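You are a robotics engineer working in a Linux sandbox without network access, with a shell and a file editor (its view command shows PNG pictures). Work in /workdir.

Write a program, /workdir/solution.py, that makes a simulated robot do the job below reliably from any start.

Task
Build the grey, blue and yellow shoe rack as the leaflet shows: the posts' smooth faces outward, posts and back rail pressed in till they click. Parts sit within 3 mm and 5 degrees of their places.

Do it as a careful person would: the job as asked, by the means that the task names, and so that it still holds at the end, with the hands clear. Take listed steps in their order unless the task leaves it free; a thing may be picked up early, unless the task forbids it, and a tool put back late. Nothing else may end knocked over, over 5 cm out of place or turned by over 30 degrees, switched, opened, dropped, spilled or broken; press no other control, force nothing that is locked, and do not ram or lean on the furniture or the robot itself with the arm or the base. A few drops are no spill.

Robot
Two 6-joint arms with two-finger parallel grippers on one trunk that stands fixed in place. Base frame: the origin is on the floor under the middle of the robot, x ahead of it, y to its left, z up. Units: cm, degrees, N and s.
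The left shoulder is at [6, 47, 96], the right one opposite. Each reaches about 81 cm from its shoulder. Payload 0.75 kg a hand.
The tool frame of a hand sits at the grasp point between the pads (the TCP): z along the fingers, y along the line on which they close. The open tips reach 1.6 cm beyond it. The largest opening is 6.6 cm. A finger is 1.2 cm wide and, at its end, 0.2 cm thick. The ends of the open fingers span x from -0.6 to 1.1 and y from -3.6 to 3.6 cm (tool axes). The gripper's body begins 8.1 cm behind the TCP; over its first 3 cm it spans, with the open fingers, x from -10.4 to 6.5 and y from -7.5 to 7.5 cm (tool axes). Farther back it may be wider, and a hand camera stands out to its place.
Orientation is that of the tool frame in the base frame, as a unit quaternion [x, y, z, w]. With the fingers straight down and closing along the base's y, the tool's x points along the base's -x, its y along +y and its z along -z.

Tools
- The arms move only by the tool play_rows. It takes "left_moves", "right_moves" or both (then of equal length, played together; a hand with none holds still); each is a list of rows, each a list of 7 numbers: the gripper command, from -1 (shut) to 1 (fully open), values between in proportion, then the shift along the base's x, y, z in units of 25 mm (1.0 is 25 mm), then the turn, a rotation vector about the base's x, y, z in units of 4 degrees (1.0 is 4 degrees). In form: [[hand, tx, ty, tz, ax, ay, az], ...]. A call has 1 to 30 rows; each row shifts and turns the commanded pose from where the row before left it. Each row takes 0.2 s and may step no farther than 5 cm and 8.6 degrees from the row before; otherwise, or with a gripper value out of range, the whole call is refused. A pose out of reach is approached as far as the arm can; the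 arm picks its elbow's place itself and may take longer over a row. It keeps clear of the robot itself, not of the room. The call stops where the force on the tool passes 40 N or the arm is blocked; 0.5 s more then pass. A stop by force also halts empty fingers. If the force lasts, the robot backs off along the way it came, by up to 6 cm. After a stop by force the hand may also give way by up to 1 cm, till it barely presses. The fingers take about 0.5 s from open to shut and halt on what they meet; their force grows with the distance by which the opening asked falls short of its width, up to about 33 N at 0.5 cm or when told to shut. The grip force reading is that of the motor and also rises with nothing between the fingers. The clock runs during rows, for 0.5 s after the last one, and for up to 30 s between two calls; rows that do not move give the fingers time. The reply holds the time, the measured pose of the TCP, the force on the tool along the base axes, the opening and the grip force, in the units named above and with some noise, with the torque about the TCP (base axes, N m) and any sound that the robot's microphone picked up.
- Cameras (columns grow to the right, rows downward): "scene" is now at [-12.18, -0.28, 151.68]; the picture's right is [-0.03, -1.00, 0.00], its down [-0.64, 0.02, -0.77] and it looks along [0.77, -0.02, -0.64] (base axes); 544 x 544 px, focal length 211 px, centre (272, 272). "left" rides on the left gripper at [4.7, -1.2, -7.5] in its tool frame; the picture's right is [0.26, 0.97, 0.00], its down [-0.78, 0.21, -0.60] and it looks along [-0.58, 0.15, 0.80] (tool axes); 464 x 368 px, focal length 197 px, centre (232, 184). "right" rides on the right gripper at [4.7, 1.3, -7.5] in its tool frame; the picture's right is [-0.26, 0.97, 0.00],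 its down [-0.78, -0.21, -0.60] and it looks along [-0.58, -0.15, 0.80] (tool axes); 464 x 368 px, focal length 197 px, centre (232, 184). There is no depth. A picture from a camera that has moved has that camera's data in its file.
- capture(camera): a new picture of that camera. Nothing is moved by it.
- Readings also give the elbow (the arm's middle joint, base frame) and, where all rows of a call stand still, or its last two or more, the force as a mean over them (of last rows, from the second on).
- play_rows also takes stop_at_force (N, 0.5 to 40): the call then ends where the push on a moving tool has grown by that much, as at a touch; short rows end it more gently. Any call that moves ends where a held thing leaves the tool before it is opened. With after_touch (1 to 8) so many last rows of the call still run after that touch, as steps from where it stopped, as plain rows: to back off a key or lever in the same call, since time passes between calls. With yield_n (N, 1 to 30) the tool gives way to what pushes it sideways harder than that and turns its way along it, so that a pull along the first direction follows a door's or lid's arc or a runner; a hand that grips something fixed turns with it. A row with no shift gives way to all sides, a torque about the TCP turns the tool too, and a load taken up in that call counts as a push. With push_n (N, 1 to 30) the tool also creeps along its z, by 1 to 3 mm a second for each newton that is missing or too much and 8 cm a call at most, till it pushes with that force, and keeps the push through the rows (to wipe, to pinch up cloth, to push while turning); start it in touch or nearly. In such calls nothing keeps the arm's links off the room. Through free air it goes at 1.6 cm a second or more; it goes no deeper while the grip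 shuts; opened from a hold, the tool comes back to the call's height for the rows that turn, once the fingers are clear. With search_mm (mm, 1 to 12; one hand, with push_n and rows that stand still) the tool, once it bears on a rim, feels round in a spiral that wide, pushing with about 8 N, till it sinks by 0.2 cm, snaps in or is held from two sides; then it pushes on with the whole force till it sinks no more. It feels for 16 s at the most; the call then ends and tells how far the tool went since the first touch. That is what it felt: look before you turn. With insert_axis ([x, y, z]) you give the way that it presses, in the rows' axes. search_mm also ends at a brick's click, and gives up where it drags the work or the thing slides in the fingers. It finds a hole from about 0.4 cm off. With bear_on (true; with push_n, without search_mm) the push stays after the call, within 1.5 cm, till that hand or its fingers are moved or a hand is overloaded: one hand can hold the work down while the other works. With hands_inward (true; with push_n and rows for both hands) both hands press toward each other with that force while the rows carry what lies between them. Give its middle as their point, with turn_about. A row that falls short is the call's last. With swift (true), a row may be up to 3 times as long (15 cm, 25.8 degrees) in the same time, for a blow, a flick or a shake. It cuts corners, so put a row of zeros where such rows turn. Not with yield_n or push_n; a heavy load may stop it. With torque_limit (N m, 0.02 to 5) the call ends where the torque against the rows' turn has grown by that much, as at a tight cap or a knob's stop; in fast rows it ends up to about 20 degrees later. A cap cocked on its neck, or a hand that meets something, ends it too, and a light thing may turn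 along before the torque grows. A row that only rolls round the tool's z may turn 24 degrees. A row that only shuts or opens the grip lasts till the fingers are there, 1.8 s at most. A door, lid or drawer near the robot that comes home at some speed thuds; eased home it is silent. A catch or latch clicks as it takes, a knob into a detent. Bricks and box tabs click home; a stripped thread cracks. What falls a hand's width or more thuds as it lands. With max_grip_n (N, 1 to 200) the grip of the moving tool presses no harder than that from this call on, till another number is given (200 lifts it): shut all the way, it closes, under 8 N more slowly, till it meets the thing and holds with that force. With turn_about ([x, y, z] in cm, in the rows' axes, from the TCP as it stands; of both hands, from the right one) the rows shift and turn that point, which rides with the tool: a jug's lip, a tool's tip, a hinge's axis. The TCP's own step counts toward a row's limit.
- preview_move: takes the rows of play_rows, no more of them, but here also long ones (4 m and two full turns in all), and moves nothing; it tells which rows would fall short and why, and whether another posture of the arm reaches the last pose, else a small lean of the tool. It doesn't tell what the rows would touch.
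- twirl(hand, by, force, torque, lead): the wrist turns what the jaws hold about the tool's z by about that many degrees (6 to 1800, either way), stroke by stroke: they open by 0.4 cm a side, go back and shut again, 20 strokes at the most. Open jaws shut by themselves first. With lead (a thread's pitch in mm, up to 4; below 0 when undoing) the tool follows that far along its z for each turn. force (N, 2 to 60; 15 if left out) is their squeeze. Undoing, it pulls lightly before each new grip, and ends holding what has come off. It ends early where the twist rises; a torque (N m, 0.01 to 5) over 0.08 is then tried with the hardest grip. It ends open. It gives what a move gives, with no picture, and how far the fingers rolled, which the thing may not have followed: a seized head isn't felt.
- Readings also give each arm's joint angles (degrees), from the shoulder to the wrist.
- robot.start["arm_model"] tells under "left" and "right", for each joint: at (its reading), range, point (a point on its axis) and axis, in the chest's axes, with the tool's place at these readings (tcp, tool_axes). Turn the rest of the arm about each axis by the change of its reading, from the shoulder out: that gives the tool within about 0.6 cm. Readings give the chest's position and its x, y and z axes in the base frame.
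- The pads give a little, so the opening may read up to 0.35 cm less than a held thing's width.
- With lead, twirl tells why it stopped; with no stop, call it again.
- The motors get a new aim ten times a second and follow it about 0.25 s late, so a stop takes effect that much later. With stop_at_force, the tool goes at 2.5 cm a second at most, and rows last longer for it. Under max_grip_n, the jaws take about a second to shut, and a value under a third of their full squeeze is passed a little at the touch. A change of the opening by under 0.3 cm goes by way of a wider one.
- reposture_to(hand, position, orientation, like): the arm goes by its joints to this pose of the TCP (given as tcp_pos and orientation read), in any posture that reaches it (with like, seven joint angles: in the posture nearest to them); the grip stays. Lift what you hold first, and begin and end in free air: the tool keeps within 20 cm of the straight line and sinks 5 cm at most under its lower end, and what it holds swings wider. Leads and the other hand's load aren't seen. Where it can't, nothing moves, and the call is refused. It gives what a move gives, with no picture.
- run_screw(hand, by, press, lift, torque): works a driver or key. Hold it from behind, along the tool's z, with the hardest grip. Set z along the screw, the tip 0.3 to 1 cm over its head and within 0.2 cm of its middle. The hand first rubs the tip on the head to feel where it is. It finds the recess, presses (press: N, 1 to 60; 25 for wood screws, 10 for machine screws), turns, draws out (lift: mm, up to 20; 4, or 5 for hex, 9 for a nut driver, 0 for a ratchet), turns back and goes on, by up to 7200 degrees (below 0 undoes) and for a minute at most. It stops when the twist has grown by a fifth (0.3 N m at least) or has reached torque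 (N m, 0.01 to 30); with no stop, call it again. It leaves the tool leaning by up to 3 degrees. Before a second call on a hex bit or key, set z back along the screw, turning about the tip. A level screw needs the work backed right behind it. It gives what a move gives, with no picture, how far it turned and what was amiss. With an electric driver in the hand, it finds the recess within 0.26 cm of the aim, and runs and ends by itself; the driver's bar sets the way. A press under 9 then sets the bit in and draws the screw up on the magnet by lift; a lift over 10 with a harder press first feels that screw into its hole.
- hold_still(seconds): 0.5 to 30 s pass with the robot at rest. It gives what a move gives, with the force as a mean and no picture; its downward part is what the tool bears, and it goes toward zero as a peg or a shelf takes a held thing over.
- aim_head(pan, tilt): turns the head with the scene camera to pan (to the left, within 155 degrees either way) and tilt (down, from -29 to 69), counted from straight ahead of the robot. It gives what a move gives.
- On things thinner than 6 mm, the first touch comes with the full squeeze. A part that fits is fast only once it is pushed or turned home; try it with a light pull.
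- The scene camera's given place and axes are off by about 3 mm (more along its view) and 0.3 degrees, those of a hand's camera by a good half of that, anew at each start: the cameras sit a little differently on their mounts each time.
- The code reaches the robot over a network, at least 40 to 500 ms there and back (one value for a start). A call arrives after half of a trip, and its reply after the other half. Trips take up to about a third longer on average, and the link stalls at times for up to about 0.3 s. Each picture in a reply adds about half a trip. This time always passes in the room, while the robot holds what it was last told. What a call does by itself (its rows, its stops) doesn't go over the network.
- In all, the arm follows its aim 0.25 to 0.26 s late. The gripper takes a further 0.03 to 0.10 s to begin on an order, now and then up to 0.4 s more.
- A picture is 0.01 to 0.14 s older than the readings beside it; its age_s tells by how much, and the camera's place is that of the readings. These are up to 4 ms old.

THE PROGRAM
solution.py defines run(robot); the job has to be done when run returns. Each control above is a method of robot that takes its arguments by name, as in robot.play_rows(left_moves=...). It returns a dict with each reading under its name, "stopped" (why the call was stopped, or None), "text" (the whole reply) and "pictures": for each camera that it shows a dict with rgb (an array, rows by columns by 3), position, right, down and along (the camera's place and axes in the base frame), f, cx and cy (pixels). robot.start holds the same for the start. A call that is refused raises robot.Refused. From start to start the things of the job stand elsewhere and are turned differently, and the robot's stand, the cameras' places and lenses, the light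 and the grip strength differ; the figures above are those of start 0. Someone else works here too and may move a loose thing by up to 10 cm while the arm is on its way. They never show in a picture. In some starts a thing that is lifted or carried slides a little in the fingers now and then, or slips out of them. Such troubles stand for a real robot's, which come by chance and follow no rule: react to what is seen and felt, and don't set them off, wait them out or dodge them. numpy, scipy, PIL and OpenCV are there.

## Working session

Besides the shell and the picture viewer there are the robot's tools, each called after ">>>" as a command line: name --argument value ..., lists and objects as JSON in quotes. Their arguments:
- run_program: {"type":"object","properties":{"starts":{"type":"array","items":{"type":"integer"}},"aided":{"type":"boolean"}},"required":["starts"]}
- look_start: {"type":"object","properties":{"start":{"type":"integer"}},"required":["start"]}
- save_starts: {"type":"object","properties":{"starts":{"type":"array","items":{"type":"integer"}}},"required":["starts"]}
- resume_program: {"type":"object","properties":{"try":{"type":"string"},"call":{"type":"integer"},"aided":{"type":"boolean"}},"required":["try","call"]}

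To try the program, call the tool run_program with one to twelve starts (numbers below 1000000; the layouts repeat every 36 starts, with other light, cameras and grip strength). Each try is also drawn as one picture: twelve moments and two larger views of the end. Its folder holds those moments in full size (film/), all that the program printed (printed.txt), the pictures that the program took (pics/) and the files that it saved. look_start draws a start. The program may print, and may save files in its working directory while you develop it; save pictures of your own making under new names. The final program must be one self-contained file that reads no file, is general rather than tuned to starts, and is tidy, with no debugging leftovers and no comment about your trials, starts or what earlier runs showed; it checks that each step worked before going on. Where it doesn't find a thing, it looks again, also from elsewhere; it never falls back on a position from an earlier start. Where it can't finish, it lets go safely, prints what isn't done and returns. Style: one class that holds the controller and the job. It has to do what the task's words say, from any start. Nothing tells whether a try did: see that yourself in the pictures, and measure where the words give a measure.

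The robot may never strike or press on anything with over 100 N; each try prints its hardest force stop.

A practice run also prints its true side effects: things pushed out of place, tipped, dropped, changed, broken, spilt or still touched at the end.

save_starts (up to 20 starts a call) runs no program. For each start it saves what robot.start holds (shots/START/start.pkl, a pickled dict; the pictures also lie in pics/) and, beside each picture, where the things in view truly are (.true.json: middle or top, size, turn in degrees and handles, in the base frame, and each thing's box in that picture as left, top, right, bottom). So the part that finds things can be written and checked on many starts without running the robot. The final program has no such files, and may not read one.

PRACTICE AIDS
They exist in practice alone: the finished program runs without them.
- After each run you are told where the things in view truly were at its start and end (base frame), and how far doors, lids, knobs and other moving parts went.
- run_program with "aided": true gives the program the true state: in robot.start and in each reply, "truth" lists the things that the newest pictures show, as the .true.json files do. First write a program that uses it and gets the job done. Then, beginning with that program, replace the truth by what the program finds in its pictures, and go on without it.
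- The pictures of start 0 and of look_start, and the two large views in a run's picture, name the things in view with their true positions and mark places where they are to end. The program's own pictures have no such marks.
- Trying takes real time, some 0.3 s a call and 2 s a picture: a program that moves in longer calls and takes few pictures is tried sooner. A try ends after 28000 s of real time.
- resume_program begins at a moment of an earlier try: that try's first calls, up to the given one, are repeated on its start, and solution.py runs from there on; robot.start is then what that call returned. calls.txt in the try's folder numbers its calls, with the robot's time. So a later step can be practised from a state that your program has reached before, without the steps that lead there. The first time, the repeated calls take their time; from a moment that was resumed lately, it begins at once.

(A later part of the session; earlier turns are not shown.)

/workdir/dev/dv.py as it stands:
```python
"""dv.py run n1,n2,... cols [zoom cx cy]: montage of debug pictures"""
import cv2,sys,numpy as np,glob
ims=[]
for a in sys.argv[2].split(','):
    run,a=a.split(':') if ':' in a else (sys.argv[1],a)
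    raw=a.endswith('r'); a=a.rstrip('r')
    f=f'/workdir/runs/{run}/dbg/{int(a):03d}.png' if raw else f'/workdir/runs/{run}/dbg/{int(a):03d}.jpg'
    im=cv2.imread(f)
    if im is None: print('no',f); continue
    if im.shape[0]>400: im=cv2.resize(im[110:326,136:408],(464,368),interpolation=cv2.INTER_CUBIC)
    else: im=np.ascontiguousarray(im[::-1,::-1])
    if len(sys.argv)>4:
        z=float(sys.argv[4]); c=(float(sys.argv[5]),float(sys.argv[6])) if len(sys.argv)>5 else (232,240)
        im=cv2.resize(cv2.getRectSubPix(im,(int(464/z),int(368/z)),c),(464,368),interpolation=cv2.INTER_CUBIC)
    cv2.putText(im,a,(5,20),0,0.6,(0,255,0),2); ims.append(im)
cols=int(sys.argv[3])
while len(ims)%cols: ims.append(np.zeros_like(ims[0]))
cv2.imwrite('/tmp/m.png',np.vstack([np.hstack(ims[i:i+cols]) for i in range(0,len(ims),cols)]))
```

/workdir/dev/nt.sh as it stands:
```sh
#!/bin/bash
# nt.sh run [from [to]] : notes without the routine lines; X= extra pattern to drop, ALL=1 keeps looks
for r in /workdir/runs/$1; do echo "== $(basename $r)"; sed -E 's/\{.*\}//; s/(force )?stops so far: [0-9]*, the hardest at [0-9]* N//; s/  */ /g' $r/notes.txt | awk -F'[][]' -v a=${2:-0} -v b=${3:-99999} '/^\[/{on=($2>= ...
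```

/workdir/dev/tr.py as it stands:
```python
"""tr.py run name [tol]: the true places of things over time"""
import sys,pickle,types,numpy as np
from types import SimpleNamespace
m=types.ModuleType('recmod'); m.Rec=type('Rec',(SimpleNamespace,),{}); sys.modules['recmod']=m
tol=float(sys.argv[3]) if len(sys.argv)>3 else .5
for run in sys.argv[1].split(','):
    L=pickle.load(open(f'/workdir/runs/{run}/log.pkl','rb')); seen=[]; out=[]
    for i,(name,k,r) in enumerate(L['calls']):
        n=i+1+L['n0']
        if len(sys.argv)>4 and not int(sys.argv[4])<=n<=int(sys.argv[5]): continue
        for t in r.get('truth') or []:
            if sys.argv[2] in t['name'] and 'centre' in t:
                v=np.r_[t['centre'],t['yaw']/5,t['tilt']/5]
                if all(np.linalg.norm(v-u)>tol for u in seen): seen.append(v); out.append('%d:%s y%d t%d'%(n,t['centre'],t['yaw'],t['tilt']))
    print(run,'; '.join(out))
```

>>> run_program --starts '[24,27,28,30,31,33,34,35,53,59,36,50]' --aided true

```text
start 24: the program ran to its end; ended at 1291 s after 519 calls; force stops 0; side effects: none; picture: runs/038_start24/film.png
truly, at the start (base frame, cm): grey rack shelf middle [42.2, -1.1, 75.7], turned -170.0 degrees; grey corner post middle [35.2, -26.1, 83.1], turned -89.0 degrees; grey corner post middle [35.4, -35.1, 83.1], turned -89.0 degrees; grey side post middle [35.5, 15.7, 83.1], turned -89.0 degrees; grey side post middle [35.4, 24.7, 83.1], turned -89.0 degrees; blue rack shelf middle [41.7, 34.9, 88.0], turned 1.0 degrees; blue corner post middle [46.2, -25.9, 83.1], turned -89.0 degrees; blue corner post middle [46.4, -34.9, 83.1], turned -89.0 degrees; blue side post middle [46.5, 15.9, 83.1], turned -89.0 degrees; blue side post middle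 [46.4, 24.9, 83.1], turned -89.0 degrees; yellow rack shelf middle [43.2, -46.1, 88.0], turned 1.0 degrees; yellow back rail middle [57.1, -31.8, 77.9], turned -89.0 degrees; rack parts board middle [46.4, -5.5, 76.9], turned -89.0 degrees
truly, at the end (base frame, cm): grey rack shelf middle [45.7, -2.4, 75.7], turned 92.0 degrees; grey corner post middle [35.2, -13.0, 83.1], turned -179.0 degrees; grey corner post middle [34.6, 7.5, 83.1], turned 91.0 degrees; grey side post middle [50.7, 9.9, 83.1], turned 92.0 degrees; grey side post middle [51.4, -14.4, 83.1], turned -89.0 degrees; blue rack shelf middle [45.6, -2.5, 90.5], turned 92.0 degrees; blue corner post middle [35.1, -13.1, 97.9], turned -178.0 degrees; blue corner post middle [34.5, 7.5, 97.9], turned 91.0 degrees; blue side post middle [51.4, -14.4, 97.9], turned -88.0 degrees; blue side post middle [50.6, 9.8, 97.9], turned 91.0 degrees; yellow rack shelf middle [45.6, -2.5, 105.3], turned 92.0 degrees; yellow back rail middle [34.5, -2.9, 107.7], turned 92.0 degrees
The rack is built.
cpu 46 s, 519 calls, time 1290

start 27: the program ran to its end; ended at 1267 s after 569 calls; force stops 0; side effects: none; picture: runs/038_start27/film.png
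truly, at the start (base frame, cm): grey rack shelf middle [47.3, -6.1, 75.7], turned -87.0 degrees; grey corner post middle [36.4, -27.2, 83.1], turned -87.0 degrees; grey corner post middle [36.9, -36.2, 83.1], turned -87.0 degrees; grey side post middle [35.2, 14.6, 83.1], turned -87.0 degrees; grey side post middle [34.7, 23.6, 83.1], turned -87.0 degrees; blue rack shelf middle [40.6, 34.0, 88.0], turned 3.0 degrees; blue corner post middle [47.4, -26.6, 83.1], turned -87.0 degrees; blue corner post middle [46.3, -42.2, 82.9], turned -136.0 degrees; blue side post middle [46.1, 15.2, 83.1], turned -87.0 degrees; blue side post middle [45.6, 24.2, 83.1], turned -87.0 degrees; yellow rack shelf middle [45.1, -46.8, 88.0], turned 3.0 degrees; yellow back rail middle [58.4, -32.1, 77.9], turned -87.0 degrees; rack parts board middle [46.8, -6.2, 76.9], turned -87.0 degrees
truly, at the end (base frame, cm): grey rack shelf middle [45.6, -3.5, 75.7], turned 89.0 degrees; grey corner post middle [34.7, -13.7, 83.1], turned 180.0 degrees; grey corner post middle [34.9, 6.9, 83.1], turned 89.0 degrees; grey side post middle [51.1, 8.6, 83.1], turned 89.0 degrees; grey side post middle [50.9, -15.7, 83.1], turned -92.0 degrees; blue rack shelf middle [45.6, -3.5, 90.5], turned 89.0 degrees; blue corner post middle [34.7, -13.7, 97.9], turned 179.0 degrees; blue corner post middle [34.9, 6.9, 97.9], turned 90.0 degrees; blue side post middle [50.8, -15.7, 97.9], turned -91.0 degrees; blue side post middle [51.1, 8.5, 97.9], turned 88.0 degrees; yellow rack shelf middle [45.7, -3.5, 105.3], turned 89.0 degrees; yellow back rail middle [34.5, -3.4, 107.7], turned 89.0 degrees; green football shirt middle [39.6, 49.7, 77.0], its own corners (two of the hem, then the upper outer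 ends) [[36.1, 50.8, 74.1], [37.1, 56.6, 74.2], [35.2, 52.9, 76.3], [43.1, 49.7, 74.1]], the middle of its top edge [43.0, 56.0, 74.2], 21% lying open; green football shirt middle [59.4, 54.3, 77.0], its own corners (two of the hem, then the upper outer ends) [[62.9, 53.2, 74.1], [61.9, 47.4, 74.2], [63.8, 51.1, 76.3], [55.9, 54.3, 74.1]], the middle of its top edge [56.0, 48.0, 74.2], 21% lying open; shoe rack leaflet middle [81.7, 17.5, 87.3], turned -96.0 degrees
The rack is built.
cpu 50 s, 569 calls, time 1267

start 28: the program ran to its end; ended at 1467 s after 547 calls; force stops 0; side effects: none; picture: runs/038_start28/film.png
truly, at the start (base frame, cm): grey rack shelf middle [48.3, -3.1, 75.7], turned 8.0 degrees; grey corner post middle [33.9, -27.4, 83.1], turned -90.0 degrees; grey corner post middle [33.9, -36.4, 83.1], turned -90.0 degrees; grey side post middle [35.0, 14.4, 83.1], turned -90.0 degrees; grey side post middle [35.0, 23.4, 83.1], turned -90.0 degrees; blue rack shelf middle [41.5, 33.5, 88.0], turned 0.0 degrees; blue corner post middle [44.9, -27.4, 83.1], turned -90.0 degrees; blue corner post middle [46.4, -36.9, 78.5], turned -21.0 degrees; blue side post middle [46.0, 14.4, 83.1], turned -90.0 degrees; blue side post middle [46.0, 23.4, 83.1], turned -90.0 degrees; yellow rack shelf middle [41.5, -47.5, 88.0], turned 0.0 degrees; yellow back rail middle [64.3, -38.5, 76.3], turned 90.0 degrees; rack parts board middle [45.5, -7.0, 76.9], turned -90.0 degrees; green football shirt middle [39.6, 49.7, 77.0], its own corners (two of the hem, then the upper outer ends) [[36.1, 50.8, 74.1], [37.1, 56.6, 74.2], [35.2, 52.9, 76.3], [43.1, 49.7, 74.1]], the middle of its top edge [43.0, 56.0, 74.2], 21% lying open
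truly, at the end (base frame, cm): grey rack shelf middle [48.0, -5.7, 75.7], turned 89.0 degrees; grey corner post middle [37.0, -15.8, 83.1], turned 177.0 degrees; grey corner post middle [37.5, 4.8, 83.1], turned 89.0 degrees; grey side post middle [53.7, 6.3, 83.1], turned 89.0 degrees; grey side post middle [53.1, -18.0, 83.1], turned -92.0 degrees; blue rack shelf middle [48.1, -5.7, 90.5], turned 88.0 degrees; blue corner post middle [37.0, -15.7, 97.9], turned 179.0 degrees; blue corner post middle [37.6, 4.9, 97.9], turned 88.0 degrees; blue side post middle [53.8, 6.2, 97.9], turned 89.0 degrees; blue side post middle [53.1, -18.0, 97.9], turned -93.0 degrees; yellow rack shelf middle [48.1, -5.7, 105.3], turned 88.0 degrees; yellow back rail middle [37.0, -5.4, 107.7], turned 88.0 degrees
The rack is built.
cpu 56 s, 547 calls, time 1466

start 30: the program ran to its end; ended at 1259 s after 497 calls; force stops 0; side effects: none; picture: runs/038_start30/film.png
truly, at the start (base frame, cm): grey rack shelf middle [41.2, -8.6, 75.7], turned 90.0 degrees; grey corner post middle [36.6, -30.5, 83.1], turned -89.0 degrees; grey corner post middle [36.8, -39.5, 83.1], turned -89.0 degrees; grey side post middle [36.7, 11.3, 83.1], turned -89.0 degrees; grey side post middle [36.5, 20.3, 83.1], turned -89.0 degrees; blue rack shelf middle [42.7, 30.6, 88.0], turned 1.0 degrees; blue corner post middle [42.6, -19.9, 78.5], turned 14.0 degrees; blue corner post middle [47.8, -39.2, 83.1], turned -89.0 degrees; blue side post middle [47.7, 11.6, 83.1], turned -89.0 degrees; blue side post middle [47.5, 20.6, 83.1], turned -89.0 degrees; yellow rack shelf middle [44.7, -50.4, 88.0], turned 1.0 degrees; yellow back rail middle [58.5, -36.0, 77.9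], turned -89.0 degrees; rack parts board middle [47.7, -9.8, 76.9], turned -89.0 degrees; green football shirt middle [39.6, 44.7, 77.0], its own corners (two of the hem, then the upper outer ends) [[36.1, 45.8, 74.1], [37.1, 51.6, 74.2], [35.2, 47.9, 76.3], [43.1, 44.7, 74.1]], the middle of its top edge [43.0, 51.0, 74.2], 21% lying open
truly, at the end (base frame, cm): grey rack shelf middle [46.8, -6.7, 75.7], turned 94.0 degrees; grey corner post middle [36.8, -17.8, 83.1], turned -175.0 degrees; grey corner post middle [35.2, 2.7, 83.1], turned 95.0 degrees; grey side post middle [51.2, 5.8, 83.1], turned 94.0 degrees; grey side post middle [53.1, -18.4, 83.1], turned -87.0 degrees; blue rack shelf middle [46.8, -6.7, 90.5], turned 94.0 degrees; blue corner post middle [35.3, 2.8, 97.9], turned 94.0 degrees; blue corner post middle [36.8, -17.8, 97.9], turned -175.0 degrees; blue side post middle [53.1, -18.4, 97.9], turned -87.0 degrees; blue side post middle [51.3, 5.8, 97.9], turned 94.0 degrees; yellow rack shelf middle [46.9, -6.7, 105.3], turned 94.0 degrees; yellow back rail middle [35.7, -7.5, 107.7], turned 94.0 degrees; green football shirt middle [59.4, 49.3, 77.0], its own corners (two of the hem, then the upper outer ends) [[62.9, 48.2, 74.1], [61.9, 42.4, 74.2], [63.8, 46.1, 76.3], [55.9, 49.3, 74.1]], the middle of its top edge [56.0, 43.0, 74.2], 21% lying open; green football shirt middle [39.6, 44.7, 77.0], its own corners (two of the hem, then the upper outer ends) [[36.1, 45.8, 74.1], [37.1, 51.6, 74.2], [35.2, 47.9, 76.3], [43.1, 44.7, 74.1]], the middle of its top edge [43.0, 51.0, 74.2], 21% lying open; shoe rack leaflet middle [82.6, 15.8, 87.3], turned -95.0 degrees
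The rack is built.
cpu 51 s, 497 calls, time 1259

start 31: the program ran to its end; ended at 1424 s after 537 calls; force stops 0; side effects: none; picture: runs/038_start31/film.png
truly, at the start (base frame, cm): grey rack shelf middle [39.4, -8.4, 75.7], turned 88.0 degrees; grey corner post middle [33.2, -30.7, 83.1], turned -89.0 degrees; grey corner post middle [42.0, -47.0, 83.0], turned -106.0 degrees; grey side post middle [34.6, 11.1, 83.1], turned -90.0 degrees; grey side post middle [34.7, 20.1, 83.1], turned -90.0 degrees; blue rack shelf middle [41.3, 30.2, 88.0], turned 0.0 degrees; blue corner post middle [34.4, -25.4, 78.5], turned 40.0 degrees; blue side post middle [45.6, 11.0, 83.1], turned -90.0 degrees; blue side post middle [45.7, 20.0, 83.1], turned -90.0 degrees; yellow rack shelf middle [40.6, -50.8, 88.0], turned 0.0 degrees; yellow back rail middle [69.7, -29.8, 77.0], turned 91.0 degrees; rack parts board middle [45.0, -10.3, 76.9], turned -90.0 degrees; green football shirt middle [39.6, 44.7, 77.0], its own corners (two of the hem, then the upper outer ends) [[36.1, 45.8, 74.1], [37.1, 51.6, 74.2], [35.2, 47.9, 76.3], [43.1, 44.7, 74.1]], the middle of its top edge [43.0, 51.0, 74.2], 21% lying open
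truly, at the end (base frame, cm): grey rack shelf middle [39.1, -8.4, 75.7], turned 88.0 degrees; grey corner post middle [28.0, -18.4, 83.1], turned 176.0 degrees; grey corner post middle [28.7, 2.2, 83.1], turned 87.0 degrees; grey side post middle [44.9, 3.5, 83.1], turned 89.0 degrees; grey side post middle [44.1, -20.7, 83.1], turned -92.0 degrees; blue rack shelf middle [39.1, -8.4, 90.5], turned 88.0 degrees; blue corner post middle [28.0, -18.3, 97.9], turned 178.0 degrees; blue corner post middle [28.7, 2.3, 97.9], turned 90.0 degrees; blue side post middle [44.1, -20.7, 97.9], turned -92.0 degrees; blue side post middle [45.0, 3.5, 97.9], turned 88.0 degrees; yellow rack shelf middle [39.2, -8.4, 105.3], turned 88.0 degrees; yellow back rail middle [28.1, -8.0, 107.7], turned 88.0 degrees; green football shirt middle [39.6, 44.7, 77.0], its own corners (two of the hem, then the upper outer ends) [[36.1, 45.8, 74.1], [37.1, 51.6, 74.2], [35.2, 47.9, 76.3], [43.1, 44.7, 74.1]], the middle of its top edge [43.0, 51.0, 74.2], 21% lying open; green football shirt middle [59.4, 49.3, 77.0], its own corners (two of the hem, then the upper outer ends) [[62.9, 48.2, 74.1], [61.9, 42.4, 74.2], [63.8, 46.1, 76.3], [55.9, 49.3, 74.1]], the middle of its top edge [56.0, 43.0, 74.2], 21% lying open
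The rack is built.
cpu 73 s, 537 calls, time 1423

start 33: the program ran to its end; ended at 1547 s after 559 calls; force stops 0; side effects: none; picture: runs/038_start33/film.png
truly, at the start (base frame, cm): grey rack shelf middle [48.5, 9.1, 75.7], turned -91.0 degrees; grey corner post middle [36.1, -11.1, 83.1], turned -91.0 degrees; grey corner post middle [35.9, -20.1, 83.1], turned -91.0 degrees; grey side post middle [37.8, 30.7, 83.1], turned -91.0 degrees; grey side post middle [38.0, 39.7, 83.1], turned -91.0 degrees; blue rack shelf middle [44.7, 49.7, 88.0], turned -1.0 degrees; blue corner post middle [47.1, -11.3, 83.1], turned -91.0 degrees; blue corner post middle [46.9, -20.3, 83.1], turned -91.0 degrees; blue side post middle [48.8, 30.5, 83.1], turned -91.0 degrees; blue side post middle [49.0, 39.5, 83.1], turned -91.0 degrees; yellow rack shelf middle [43.3, -31.3, 88.0], turned -1.0 degrees; yellow back rail middle [64.2, -22.5, 77.9], turned 99.0 degrees; rack parts board middle [48.0, 9.1, 76.9], turned -91.0 degrees; green football shirt middle [39.6, 64.7, 77.0], its own corners (two of the hem, then the upper outer ends) [[36.1, 65.8, 74.1], [37.1, 71.6, 74.2], [35.2, 67.9, 76.3], [43.1, 64.7, 74.1]], the middle of its top edge [43.0, 71.0, 74.2], 21% lying open; shoe rack leaflet middle [79.2, 35.5, 87.3], turned -88.0 degrees
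truly, at the end (base frame, cm): grey rack shelf middle [44.5, 7.5, 75.7], turned 86.0 degrees; grey corner post middle [33.0, -2.0, 83.1], turned 177.0 degrees; grey corner post middle [34.4, 18.5, 83.1], turned 86.0 degrees; grey side post middle [50.7, 19.2, 83.1], turned 86.0 degrees; grey side post middle [49.0, -5.0, 83.1], turned -95.0 degrees; blue rack shelf middle [44.5, 7.5, 90.5], turned 86.0 degrees; blue corner post middle [34.5, 18.6, 97.9], turned 88.0 degrees; blue corner post middle [33.0, -2.0, 97.9], turned 176.0 degrees; blue side post middle [49.1, -5.0, 97.9], turned -94.0 degrees; blue side post middle [50.8, 19.2, 97.9], turned 86.0 degrees; yellow rack shelf middle [44.6, 7.5, 105.3], turned 86.0 degrees; yellow back rail middle [33.5, 8.3, 107.7], turned 86.0 degrees; green football shirt middle [39.6, 64.7, 77.0], its own corners (two of the hem, then the upper outer ends) [[36.1, 65.8, 74.1], [37.1, 71.6, 74.2], [35.2, 67.9, 76.3], [43.1, 64.7, 74.1]], the middle of its top edge [43.0, 71.0, 74.2], 21% lying open; green football shirt middle [59.4, 69.3, 77.0], its own corners (two of the hem, then the upper outer ends) [[62.9, 68.2, 74.1], [61.9, 62.4, 74.2], [63.8, 66.1, 76.3], [55.9, 69.3, 74.1]], the middle of its top edge [56.0, 63.0, 74.2], 21% lying open; shoe rack leaflet middle [79.2, 35.5, 87.3], turned -88.0 degrees
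The rack is built.
cpu 56 s, 559 calls, time 1546

start 34: the program ran to its end; ended at 1357 s after 596 calls; force stops 0; side effects: none; picture: runs/038_start34/film.png
truly, at the start (base frame, cm): grey rack shelf middle [44.1, 5.2, 75.7], turned -92.0 degrees; grey corner post middle [31.2, -14.8, 83.1], turned -92.0 degrees; grey corner post middle [30.9, -23.8, 83.1], turned -92.0 degrees; grey side post middle [34.0, 27.0, 83.1], turned -92.0 degrees; grey side post middle [34.4, 36.0, 83.1], turned -92.0 degrees; blue rack shelf middle [41.3, 45.8, 88.0], turned -2.0 degrees; blue corner post middle [42.2, -15.2, 83.1], turned -92.0 degrees; blue corner post middle [33.4, -30.2, 76.8], turned 88.0 degrees; blue side post middle [45.0, 26.5, 83.1], turned -92.0 degrees; blue side post middle [45.4, 35.5, 83.1], turned -92.0 degrees; yellow rack shelf middle [38.0, -35.1, 88.0], turned -2.0 degrees; yellow back rail middle [52.7, -21.7, 77.9], turned -92.0 degrees; rack parts board middle [43.6, 5.2, 76.9], turned -92.0 degrees
truly, at the end (base frame, cm): grey rack shelf middle [42.7, 4.2, 75.7], turned 86.0 degrees; grey corner post middle [31.2, -5.3, 83.1], turned 176.0 degrees; grey corner post middle [32.7, 15.2, 83.1], turned 85.0 degrees; grey side post middle [47.2, -8.3, 83.1], turned -95.0 degrees; grey side post middle [49.0, 15.9, 83.1], turned 85.0 degrees; blue rack shelf middle [42.8, 4.2, 90.5], turned 86.0 degrees; blue corner post middle [31.2, -5.2, 97.9], turned 175.0 degrees; blue corner post middle [32.8, 15.3, 97.9], turned 86.0 degrees; blue side post middle [47.2, -8.3, 97.9], turned -95.0 degrees; blue side post middle [49.1, 15.9, 97.9], turned 86.0 degrees; yellow rack shelf middle [42.8, 4.2, 105.3],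 turned 86.0 degrees; yellow back rail middle [31.7, 5.1, 107.7], turned 86.0 degrees
The rack is built.
cpu 58 s, 596 calls, time 1357

start 35: the program ran to its end; ended at 1442 s after 539 calls; force stops 0; side effects: none; picture: runs/038_start35/film.png
truly, at the start (base frame, cm): grey rack shelf middle [52.1, 0.3, 75.7], turned 110.0 degrees; grey corner post middle [43.9, -22.4, 83.1], turned -90.0 degrees; grey corner post middle [43.9, -31.4, 83.1], turned -90.0 degrees; grey side post middle [45.0, 19.4, 83.1], turned -90.0 degrees; grey side post middle [45.0, 28.4, 83.1], turned -90.0 degrees; blue rack shelf middle [51.5, 38.5, 88.0], turned 0.0 degrees; blue corner post middle [54.9, -22.4, 83.1], turned -90.0 degrees; blue corner post middle [54.9, -31.4, 83.1], turned -90.0 degrees; blue side post middle [56.0, 19.4, 83.1], turned -90.0 degrees; blue side post middle [56.0, 28.4, 83.1], turned -90.0 degrees; yellow rack shelf middle [51.5, -42.5, 88.0], turned 0.0 degrees; yellow back rail middle [76.6, -30.3, 75.8], turned -89.0 degrees; rack parts board middle [55.5, -2.0, 76.9], turned -90.0 degrees
truly, at the end (base frame, cm): grey rack shelf middle [53.0, -0.2, 75.7], turned 90.0 degrees; grey corner post middle [42.2, -10.5, 83.1], turned 179.0 degrees; grey corner post middle [42.2, 10.1, 83.1], turned 89.0 degrees; grey side post middle [58.4, -12.3, 83.1], turned -91.0 degrees; grey side post middle [58.4, 11.9, 83.1], turned 90.0 degrees; blue rack shelf middle [53.0, -0.2, 90.5], turned 90.0 degrees; blue corner post middle [42.2, -10.5, 97.9], turned 177.0 degrees; blue corner post middle [42.2, 10.1, 97.9], turned 92.0 degrees; blue side post middle [58.3, -12.3, 97.9], turned -90.0 degrees; blue side post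 middle [58.4, 11.9, 97.9], turned 91.0 degrees; yellow rack shelf middle [53.0, -0.2, 105.3], turned 90.0 degrees; yellow back rail middle [41.8, -0.1, 107.7], turned 90.0 degrees; green football shirt middle [49.6, 54.7, 77.0], its own corners (two of the hem, then the upper outer ends) [[46.1, 55.8, 74.1], [47.1, 61.6, 74.2], [45.2, 57.9, 76.3], [53.1, 54.7, 74.1]], the middle of its top edge [53.0, 61.0, 74.2], 21% lying open; green football shirt middle [69.4, 59.3, 77.0], its own corners (two of the hem, then the upper outer ends) [[72.9, 58.2, 74.1], [71.9, 52.4, 74.2], [73.8, 56.1, 76.3], [65.9, 59.3, 74.1]], the middle of its top edge [66.0, 53.0, 74.2], 21% lying open; shoe rack leaflet middle [90.9, 24.4, 87.3], turned -87.0 degrees
The rack is built.
cpu 55 s, 539 calls, time 1441

start 53: the program ran to its end; ended at 1299 s after 557 calls; force stops 0; side effects: none; picture: runs/038_start53/film.png
truly, at the start (base frame, cm): grey rack shelf middle [40.2, 14.0, 75.7], turned -176.0 degrees; grey corner post middle [32.7, -11.4, 83.1], turned -90.0 degrees; grey corner post middle [32.7, -20.4, 83.1], turned -90.0 degrees; grey side post middle [33.7, 30.4, 83.1], turned -90.0 degrees; grey side post middle [33.7, 39.4, 83.1], turned -90.0 degrees; blue rack shelf middle [40.2, 49.5, 88.0], turned 0.0 degrees; blue corner post middle [43.7, -11.4, 83.1], turned -90.0 degrees; blue corner post middle [43.7, -20.4, 83.1], turned -90.0 degrees; blue side post middle [44.7, 30.4, 83.1], turned -90.0 degrees; blue side post middle [44.7, 39.4, 83.1], turned -90.0 degrees; yellow rack shelf middle [40.3, -31.5, 88.0], turned 0.0 degrees; yellow back rail middle [54.4, -17.5, 77.9], turned -90.0 degrees; rack parts board middle [44.2,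 9.0, 76.9], turned -90.0 degrees; green football shirt middle [39.6, 64.7, 77.0], its own corners (two of the hem, then the upper outer ends) [[36.1, 65.8, 74.1], [37.1, 71.6, 74.2], [35.2, 67.9, 76.3], [43.1, 64.7, 74.1]], the middle of its top edge [42.9, 71.1, 74.2], 21% lying open
truly, at the end (base frame, cm): grey rack shelf middle [41.8, 7.2, 75.7], turned 94.0 degrees; grey corner post middle [31.7, -3.8, 83.1], turned -177.0 degrees; grey corner post middle [30.4, 16.8, 83.1], turned 94.0 degrees; grey side post middle [48.0, -4.5, 83.1], turned -86.0 degrees; grey side post middle [46.4, 19.7, 83.1], turned 94.0 degrees; blue rack shelf middle [41.8, 7.2, 90.5], turned 94.0 degrees; blue corner post middle [31.7, -3.8, 97.9], turned -178.0 degrees; blue corner post middle [30.4, 16.8, 97.9], turned 93.0 degrees; blue side post middle [46.4, 19.7, 97.9], turned 94.0 degrees; blue side post middle [48.0, -4.5, 97.9], turned -87.0 degrees; yellow rack shelf middle [41.8, 7.3, 105.3], turned 94.0 degrees; yellow back rail middle [30.7, 6.6, 107.7], turned 94.0 degrees
The rack is built.
cpu 51 s, 557 calls, time 1299

start 59: the program ran to its end; ended at 1137 s after 501 calls; force stops 0; side effects: none; picture: runs/038_start59/film.png
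truly, at the start (base frame, cm): grey rack shelf middle [54.0, -9.4, 75.7], turned 92.0 degrees; grey corner post middle [33.9, -32.4, 83.1], turned -90.0 degrees; grey corner post middle [33.9, -41.4, 83.1], turned -90.0 degrees; grey side post middle [35.0, 9.4, 83.1], turned -90.0 degrees; grey side post middle [35.0, 18.4, 83.1], turned -90.0 degrees; blue rack shelf middle [41.5, 28.5, 88.0], turned 0.0 degrees; blue corner post middle [44.9, -32.4, 83.1], turned -90.0 degrees; blue corner post middle [26.4, -44.5, 75.9], turned 0.0 degrees; blue side post middle [46.0, 9.4, 83.1], turned -90.0 degrees; blue side post middle [46.0, 18.4, 83.1], turned -90.0 degrees; yellow rack shelf middle [41.5, -52.5, 88.0], turned 0.0 degrees; yellow back rail middle [55.7, -38.5, 77.9], turned -90.0 degrees; rack parts board middle [45.5, -12.0, 76.9], turned -90.0 degrees; green football shirt middle [39.6, 44.7, 77.0], its own corners (two of the hem, then the upper outer ends) [[36.1, 45.8, 74.1], [37.1, 51.6, 74.2], [35.2, 47.9, 76.3], [43.1, 44.7, 74.1]], the middle of its top edge [43.0, 51.0, 74.2], 21% lying open; shoe rack leaflet middle [79.5, 14.0, 87.3], turned -90.0 degrees
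truly, at the end (base frame, cm): grey rack shelf middle [46.2, -8.9, 75.7], turned 93.0 degrees; grey corner post middle [36.0, -19.8, 83.1], turned -178.0 degrees; grey corner post middle [34.9, 0.8, 83.1], turned 96.0 degrees; grey side post middle [52.3, -20.7, 83.1], turned -87.0 degrees; grey side post middle [50.9, 3.5, 83.1], turned 93.0 degrees; blue rack shelf middle [46.2, -8.9, 90.5], turned 93.0 degrees; blue corner post middle [36.1, -19.9, 97.9], turned -177.0 degrees; blue corner post middle [34.8, 0.7, 97.9], turned 93.0 degrees; blue side post middle [50.8, 3.5, 97.9], turned 94.0 degrees; blue side post middle [52.3, -20.7, 97.9], turned -87.0 degrees; yellow rack shelf middle [46.2, -9.0, 105.3], turned 94.0 degrees; yellow back rail middle [35.1, -9.6, 107.7], turned 94.0 degrees
The rack is built.
cpu 50 s, 501 calls, time 1137

start 36: the program ran to its end; ended at 2076 s after 792 calls; force stops 0; side effects: none; picture: runs/038_start36/film.png
truly, at the start (base frame, cm): grey rack shelf middle [47.4, 1.4, 75.7], turned -99.0 degrees; grey corner post middle [44.3, -15.8, 76.8], turned -80.0 degrees; grey corner post middle [41.3, -31.1, 83.1], turned -90.0 degrees; grey side post middle [42.4, 19.7, 83.1], turned -90.0 degrees; grey side post middle [42.4, 28.7, 83.1], turned -90.0 degrees; blue rack shelf middle [48.8, 38.8, 88.0], turned 0.0 degrees; blue corner post middle [63.0, -13.9, 75.5], turned 119.0 degrees; blue corner post middle [52.3, -31.1, 83.1], turned -90.0 degrees; blue side post middle [53.4, 19.7, 83.1], turned -90.0 degrees; blue side post middle [53.4, 28.7, 83.1], turned -90.0 degrees; yellow rack shelf middle [48.9, -42.2, 88.0], turned 0.0 degrees; yellow back rail middle [49.0, -53.1, 77.0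], turned -6.0 degrees; rack parts board middle [52.9, -1.6, 76.9], turned -90.0 degrees
truly, at the end (base frame, cm): grey rack shelf middle [49.9, -0.6, 75.7], turned 93.0 degrees; grey corner post middle [38.5, 9.1, 83.1], turned 93.0 degrees; grey corner post middle [39.6, -11.4, 83.1], turned -175.0 degrees; grey side post middle [55.9, -12.4, 83.1], turned -87.0 degrees; grey side post middle [54.6, 11.8, 83.1], turned 93.0 degrees; blue rack shelf middle [49.8, -0.6, 90.5], turned 93.0 degrees; blue corner post middle [39.7, -11.5, 97.9], turned 180.0 degrees; blue corner post middle [38.5, 9.1, 97.9], turned 92.0 degrees; blue side post middle [55.9, -12.4, 97.9], turned -87.0 degrees; blue side post middle [54.6, 11.5, 97.9], turned -87.0 degrees; yellow rack shelf middle [49.8, -0.6, 105.3], turned 93.0 degrees; yellow back rail middle [38.7, -1.2, 107.7], turned 93.0 degrees; green football shirt middle [44.6, 54.7, 77.0], its own corners (two of the hem, then the upper outer ends) [[41.1, 55.8, 74.1], [42.1, 61.6, 74.2], [40.2, 57.9, 76.3], [48.1, 54.7, 74.1]], the middle of its top edge [48.0, 61.0, 74.2], 21% lying open
The rack is built.
cpu 96 s, 792 calls, time 2076

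start 50: the program ran to its end; ended at 1432 s after 540 calls; force stops 0; side effects: none; picture: runs/038_start50/film.png
truly, at the start (base frame, cm): grey rack shelf middle [42.9, 2.2, 75.7], turned 12.0 degrees; grey corner post middle [36.5, -20.7, 83.1], turned -88.0 degrees; grey corner post middle [36.8, -29.7, 83.1], turned -88.0 degrees; grey side post middle [36.3, 21.1, 83.1], turned -88.0 degrees; grey side post middle [36.0, 30.1, 83.1], turned -88.0 degrees; blue rack shelf middle [42.2, 40.4, 88.0], turned 2.0 degrees; blue corner post middle [47.5, -20.4, 83.1], turned -88.0 degrees; blue corner post middle [47.8, -29.4, 83.1], turned -88.0 degrees; blue side post middle [47.3, 21.4, 83.1], turned -88.0 degrees; blue side post middle [47.0, 30.4, 83.1], turned -88.0 degrees; yellow rack shelf middle [44.7, -40.6, 88.0], turned 2.0 degrees; yellow back rail middle [46.9, -53.3, 77.0], turned -2.0 degrees; rack parts board middle [47.5, 0.0, 76.9], turned -88.0 degrees; green football shirt middle [39.6, 54.7, 77.0], its own corners (two of the hem, then the upper outer ends) [[36.1, 55.8, 74.1], [37.1, 61.6, 74.2], [35.2, 57.9, 76.3], [43.1, 54.7, 74.1]], the middle of its top edge [43.0, 61.0, 74.2], 21% lying open
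truly, at the end (base frame, cm): grey rack shelf middle [46.7, -0.5, 75.7], turned 87.0 degrees; grey corner post middle [35.3, -10.2, 83.1], turned 178.0 degrees; grey corner post middle [36.5, 10.4, 83.1], turned 86.0 degrees; grey side post middle [52.7, 11.3, 83.1], turned 87.0 degrees; grey side post middle [51.4, -12.9, 83.1], turned -94.0 degrees; blue rack shelf middle [46.6, -0.5, 90.5], turned 87.0 degrees; blue corner post middle [35.2, -10.1, 97.9], turned 179.0 degrees; blue corner post middle [36.5, 10.4, 97.9], turned 88.0 degrees; blue side post middle [51.3, -12.9, 97.9], turned -95.0 degrees; blue side post middle [52.7, 11.3, 97.9], turned 88.0 degrees; yellow rack shelf middle [46.7, -0.5, 105.3], turned 87.0 degrees; yellow back rail middle [35.6, 0.1, 107.7], turned 87.0 degrees; green football shirt middle [39.6, 54.7, 77.0], its own corners (two of the hem, then the upper outer ends) [[36.1, 55.8, 74.1], [37.1, 61.6, 74.2], [35.2, 57.9, 76.3], [43.1, 54.7, 74.1]], the middle of its top edge [43.0, 61.0, 74.2], 21% lying open; green football shirt middle [59.4, 59.3, 77.0], its own corners (two of the hem, then the upper outer ends) [[62.9, 58.2, 74.1], [61.9, 52.4, 74.2], [63.8, 56.1, 76.3], [55.9, 59.3, 74.1]], the middle of its top edge [56.0, 53.0, 74.2], 21% lying open; shoe rack leaflet middle [81.8, 21.4, 87.3], turned -98.0 degrees; rack parts board middle [47.5, 0.0, 76.9], turned -88.0 degrees
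The rack is built.
cpu 53 s, 540 calls, time 1431
```

```bash
cd /workdir; for s in 24 27 28 30 31 33 34 35 53 59 36 50; do echo "== $s"; grep -E "TROUBLE|VERDICT|TRUTH" runs/038_start$s/notes.txt | cut -c1-170; done
```

```text
== 24
[519] VERDICT 0.10/0.06/0 0.08/0.06/0 0.15/0.03/0 0.04/0.03/0 0.09/0.06/0 0.24/0.06/0 0.24/0.03/0 0.22/0.03/0 0.14/-0.03/0 0.14/-0.06/0 0.12/-0.04/0
== 27
[569] VERDICT 0.12/0.06/0 0.12/0.06/0 0.12/0.03/0 0.12/0.03/0 0.23/0.06/0 0.03/0.06/0 0.10/0.03/0 0.22/0.03/0 0.00/-0.03/0 0.10/-0.06/0 0.12/-0.04/0
== 28
[154] TRUTH grey corner post 1 known None off [ 2.  -0.5  0. ] tilt 0
[172] TRUTH grey corner post 1 known None off [ 0.1 -0.3  0. ] tilt 0
[547] VERDICT 0.03/0.06/0 0.13/0.06/0 0.12/0.03/0 0.25/0.03/0 0.05/0.06/0 0.21/0.06/0 0.16/0.03/0 0.21/0.03/0 0.10/-0.03/0 0.10/-0.06/0 0.20/-0.04/0
== 30
[497] VERDICT 0.09/0.06/0 0.16/0.06/0 0.04/0.03/0 0.09/0.03/0 0.25/0.06/0 0.05/0.06/0 0.05/0.03/0 0.15/0.03/0 0.00/-0.03/0 0.10/-0.06/0 0.05/-0.04/0
== 31
[53] TROUBLE the blue corner post 1 has slipped out of the fingers
[104] TROUBLE the right hand has missed the grey corner post 2
[107] TRUTH grey corner post 2 known None off [ 1.2  7.1 -4.4] tilt 90
[109] TROUBLE the grey corner post 2 has been moved
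[121] TRUTH grey corner post 2 known None off [-0.1  0.1  0.1] tilt 90
[537] VERDICT 0.10/0.06/0 0.10/0.06/0 0.08/0.03/0 0.05/0.03/0 0.14/0.06/0 0.09/0.06/0 0.09/0.03/0 0.05/0.03/0 0.00/-0.03/0 0.10/-0.06/0 0.16/-0.04/0
== 33
[127] TROUBLE the grey corner post 1 does not reach its place in this grip
[365] TRUTH blue corner post 2 known right off [-1.3 -0.   0.1] tilt 8
[387] TRUTH blue corner post 2 known left off [-0.  0.  0.] tilt 15
[559] VERDICT 0.04/0.06/0 0.05/0.06/0 0.09/0.03/0 0.04/0.03/0 0.15/0.06/0 0.15/0.06/0 0.05/0.03/0 0.05/0.03/0 0.00/-0.03/0 0.10/-0.06/0 0.14/-0.04/0
== 34
[310] TROUBLE the blue shelf does not reach its place in this grip
[557] TRUTH yellow rail known right off [ 1.4  0.9 -2.8] tilt 87
[558] TRUTH yellow rail known right off [-0.  -0.1 -0.1] tilt 87
[596] VERDICT 0.04/0.06/0 0.08/0.06/0 0.14/0.03/0 0.18/0.03/0 0.15/0.06/0 0.05/0.06/0 0.15/0.03/0 0.06/0.03/0 0.10/-0.03/0 0.10/-0.06/0 0.19/-0.04/0
== 35
[33] TRUTH grey shelf known None off [ 5.6 -2.3 -0. ] tilt 0
[34] TRUTH grey shelf known None off [ 0.1 -0.1 -0. ] tilt 0
[473] TRUTH yellow shelf known left off [ 0.  -1.7 -0.2] tilt 4
[477] TRUTH yellow shelf known left off [-0.  -0.1 -0. ] tilt 0
[539] VERDICT 0.02/0.06/0 0.02/0.06/0 0.02/0.03/0 0.02/0.03/0 0.12/0.06/0 0.12/0.06/0 0.21/0.03/0 0.12/0.03/0 0.00/-0.03/0 0.00/-0.06/0 0.10/-0.04/0
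== 53
[80] TROUBLE the right hand has missed the yellow rail
[557] VERDICT 0.05/0.06/0 0.13/0.06/0 0.05/0.03/0 0.13/0.03/0 0.15/0.06/0 0.05/0.06/0 0.05/0.03/0 0.15/0.03/0 0.00/-0.03/0 0.10/-0.06/0 0.18/-0.04/0
== 59
[257] TROUBLE the left hand has missed the blue corner post 2
[478] TRUTH yellow rail known right off [-0.1 -0.2 -1.3] tilt 13
[501] VERDICT 0.07/0.06/0 0.05/0.06/0 0.21/0.03/0 0.15/0.03/0 0.05/0.06/0 0.17/0.06/0 0.27/0.03/0 0.05/0.03/0 0.00/-0.03/0 0.10/-0.06/0 0.13/-0.04/0
== 36
[67] TROUBLE the right hand has missed the blue corner post 1
[234] TROUBLE the left hand has missed the grey corner post 1
[240] TRUTH grey corner post 1 known right off [-0.1 -2.2  0.6] tilt 144
[242] TROUBLE the grey corner post 1 has shifted in the fingers
[258] TRUTH grey corner post 1 known right off [ 0.  -0.  -0.1] tilt 136
[359] TROUBLE the grey side post 1 does not reach its place in this grip
[570] TROUBLE the blue side post 2 has shifted in the fingers
[722] TROUBLE the left hand has missed the yellow shelf
[792] VERDICT 0.07/0.06/0 0.08/0.06/0 0.07/0.03/0 0.07/0.03/0 0.14/0.06/0 0.17/0.06/0 0.14/0.03/0 0.35/0.03/0 0.10/-0.03/0 0.10/-0.06/0 0.05/-0.04/0
== 50
[117] TRUTH grey corner post 2 known right off [ 1.2  1.1 -0.2] tilt 55
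[122] TROUBLE the left hand has missed the grey corner post 2
[144] TRUTH grey corner post 2 known left off [-0.  -0.2  0.2] tilt 10
[470] TROUBLE the right hand has missed the yellow rail
[480] TROUBLE the yellow rail has been moved
[540] VERDICT 0.07/0.06/0 0.07/0.06/0 0.21/0.03/0 0.07/0.03/0 0.14/0.06/0 0.17/0.06/0 0.27/0.03/0 0.14/0.03/0 0.10/-0.03/0 0.00/-0.06/0 0.06/-0.04/0
```

```bash
cd /workdir; ALL=1 W=190 dev/nt.sh 038_start36 548 610; python3 dev/tr.py 038_start36 "blue side post" 0.5 560 600 | head -30; ls runs/038_start36/dbg | grep -E "^5[5-9]" | grep jpg | tr '\n' ' '
```

```text
== 038_start36
[550] width 0.61
[556] look left blue side post 2 n201 s0.85 d[0.0, -0.0, 0.0, 0.6, 0.1, 0.6]
[556] take left blue side post 2 [-0.4 0. 8. ] [-0. -0.6 -0.8] 0.8 at [ 49. -3. 114.] [ 0.2 -1. -0.1]
[563] width 0.62
[563] MARK press blue side post 2
[568] look right blue shelf n212 s0.76 (74 0.79) d[-0.0, -0.0, 0.0, -0.0, 0.1, 0.2] blue side post 2 n150 s0.54 d[-0.2, -0.0, -0.1, 0.9, -0.0, 0.1]
[569] look right blue shelf n209 s0.78 (73 0.76) d[0.0, -0.0, 0.0, -0.0, 0.0, 0.1] blue side post 2 n150 s0.53 d[-0.3, -0.0, -0.1, 1.2, 0.0, 0.1]
[570] look right blue shelf n211 s0.76 (73 0.76) d[0.0, -0.0, 0.0, -0.0, 0.0, 0.1] blue side post 2 n149 s0.54 d[-0.3, -0.0, -0.1, 1.2, 0.1, 0.2]
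[570] TROUBLE the blue side post 2 has shifted in the fingers
[570] MARK recover
[578] inspect 0.7238697631196825 [-0.3 -0.69 -0.15] [ 24.93 40.09 -172.54]
[578] MARK mount blue side post 1
[583] look right blue side post 2 n140 s0.54 d[-0.1, -0.2, 0.1, 0.9, -0.8, 0.7]
[583] take right blue side post 2 [-0.4 0. 2.8] [0. 0.9 0.3] 0.8 at [ 52. 1. 115.] [1. 0.3 0. ]
[590] width 0.62
[596] look left blue side post 2 n161 s0.78 d[0.1, 0.0, 0.1, 0.5, -0.8, -1.5]
[596] take left blue side post 2 [-0.4 0. 8. ] [-0. -0.6 -0.8] 0.8 at [ 45. -6. 120.] [ 0.1 -1. 0.1]
[603] width 0.6
[603] MARK press blue side post 2
038_start36 560:[53.2, 20.5, 83.1] y-90 t0; 560:[49.0, -3.3, 112.4] y11 t52; 565:[53.6, 11.5, 101.3] y94 t15; 580:[52.0, 5.2, 115.9] y100 t68; 591:[51.8, 5.3, 115.8] y102 t67; 592:[42.2, -4.6, 121.7] y-20 t175; 593:[45.3, -6.9, 120.7] y-4 t117; 595:[45.3, -7.3, 120.3] y-5 t119
556.jpg 568.jpg 569.jpg 570.jpg 573.jpg 575.jpg 577.jpg 583.jpg 596.jpg 
```

```bash
cd /workdir; python3 dev/dv.py 038_start36 568,573,575,577,583,596 3
```

```text
(no output)
```

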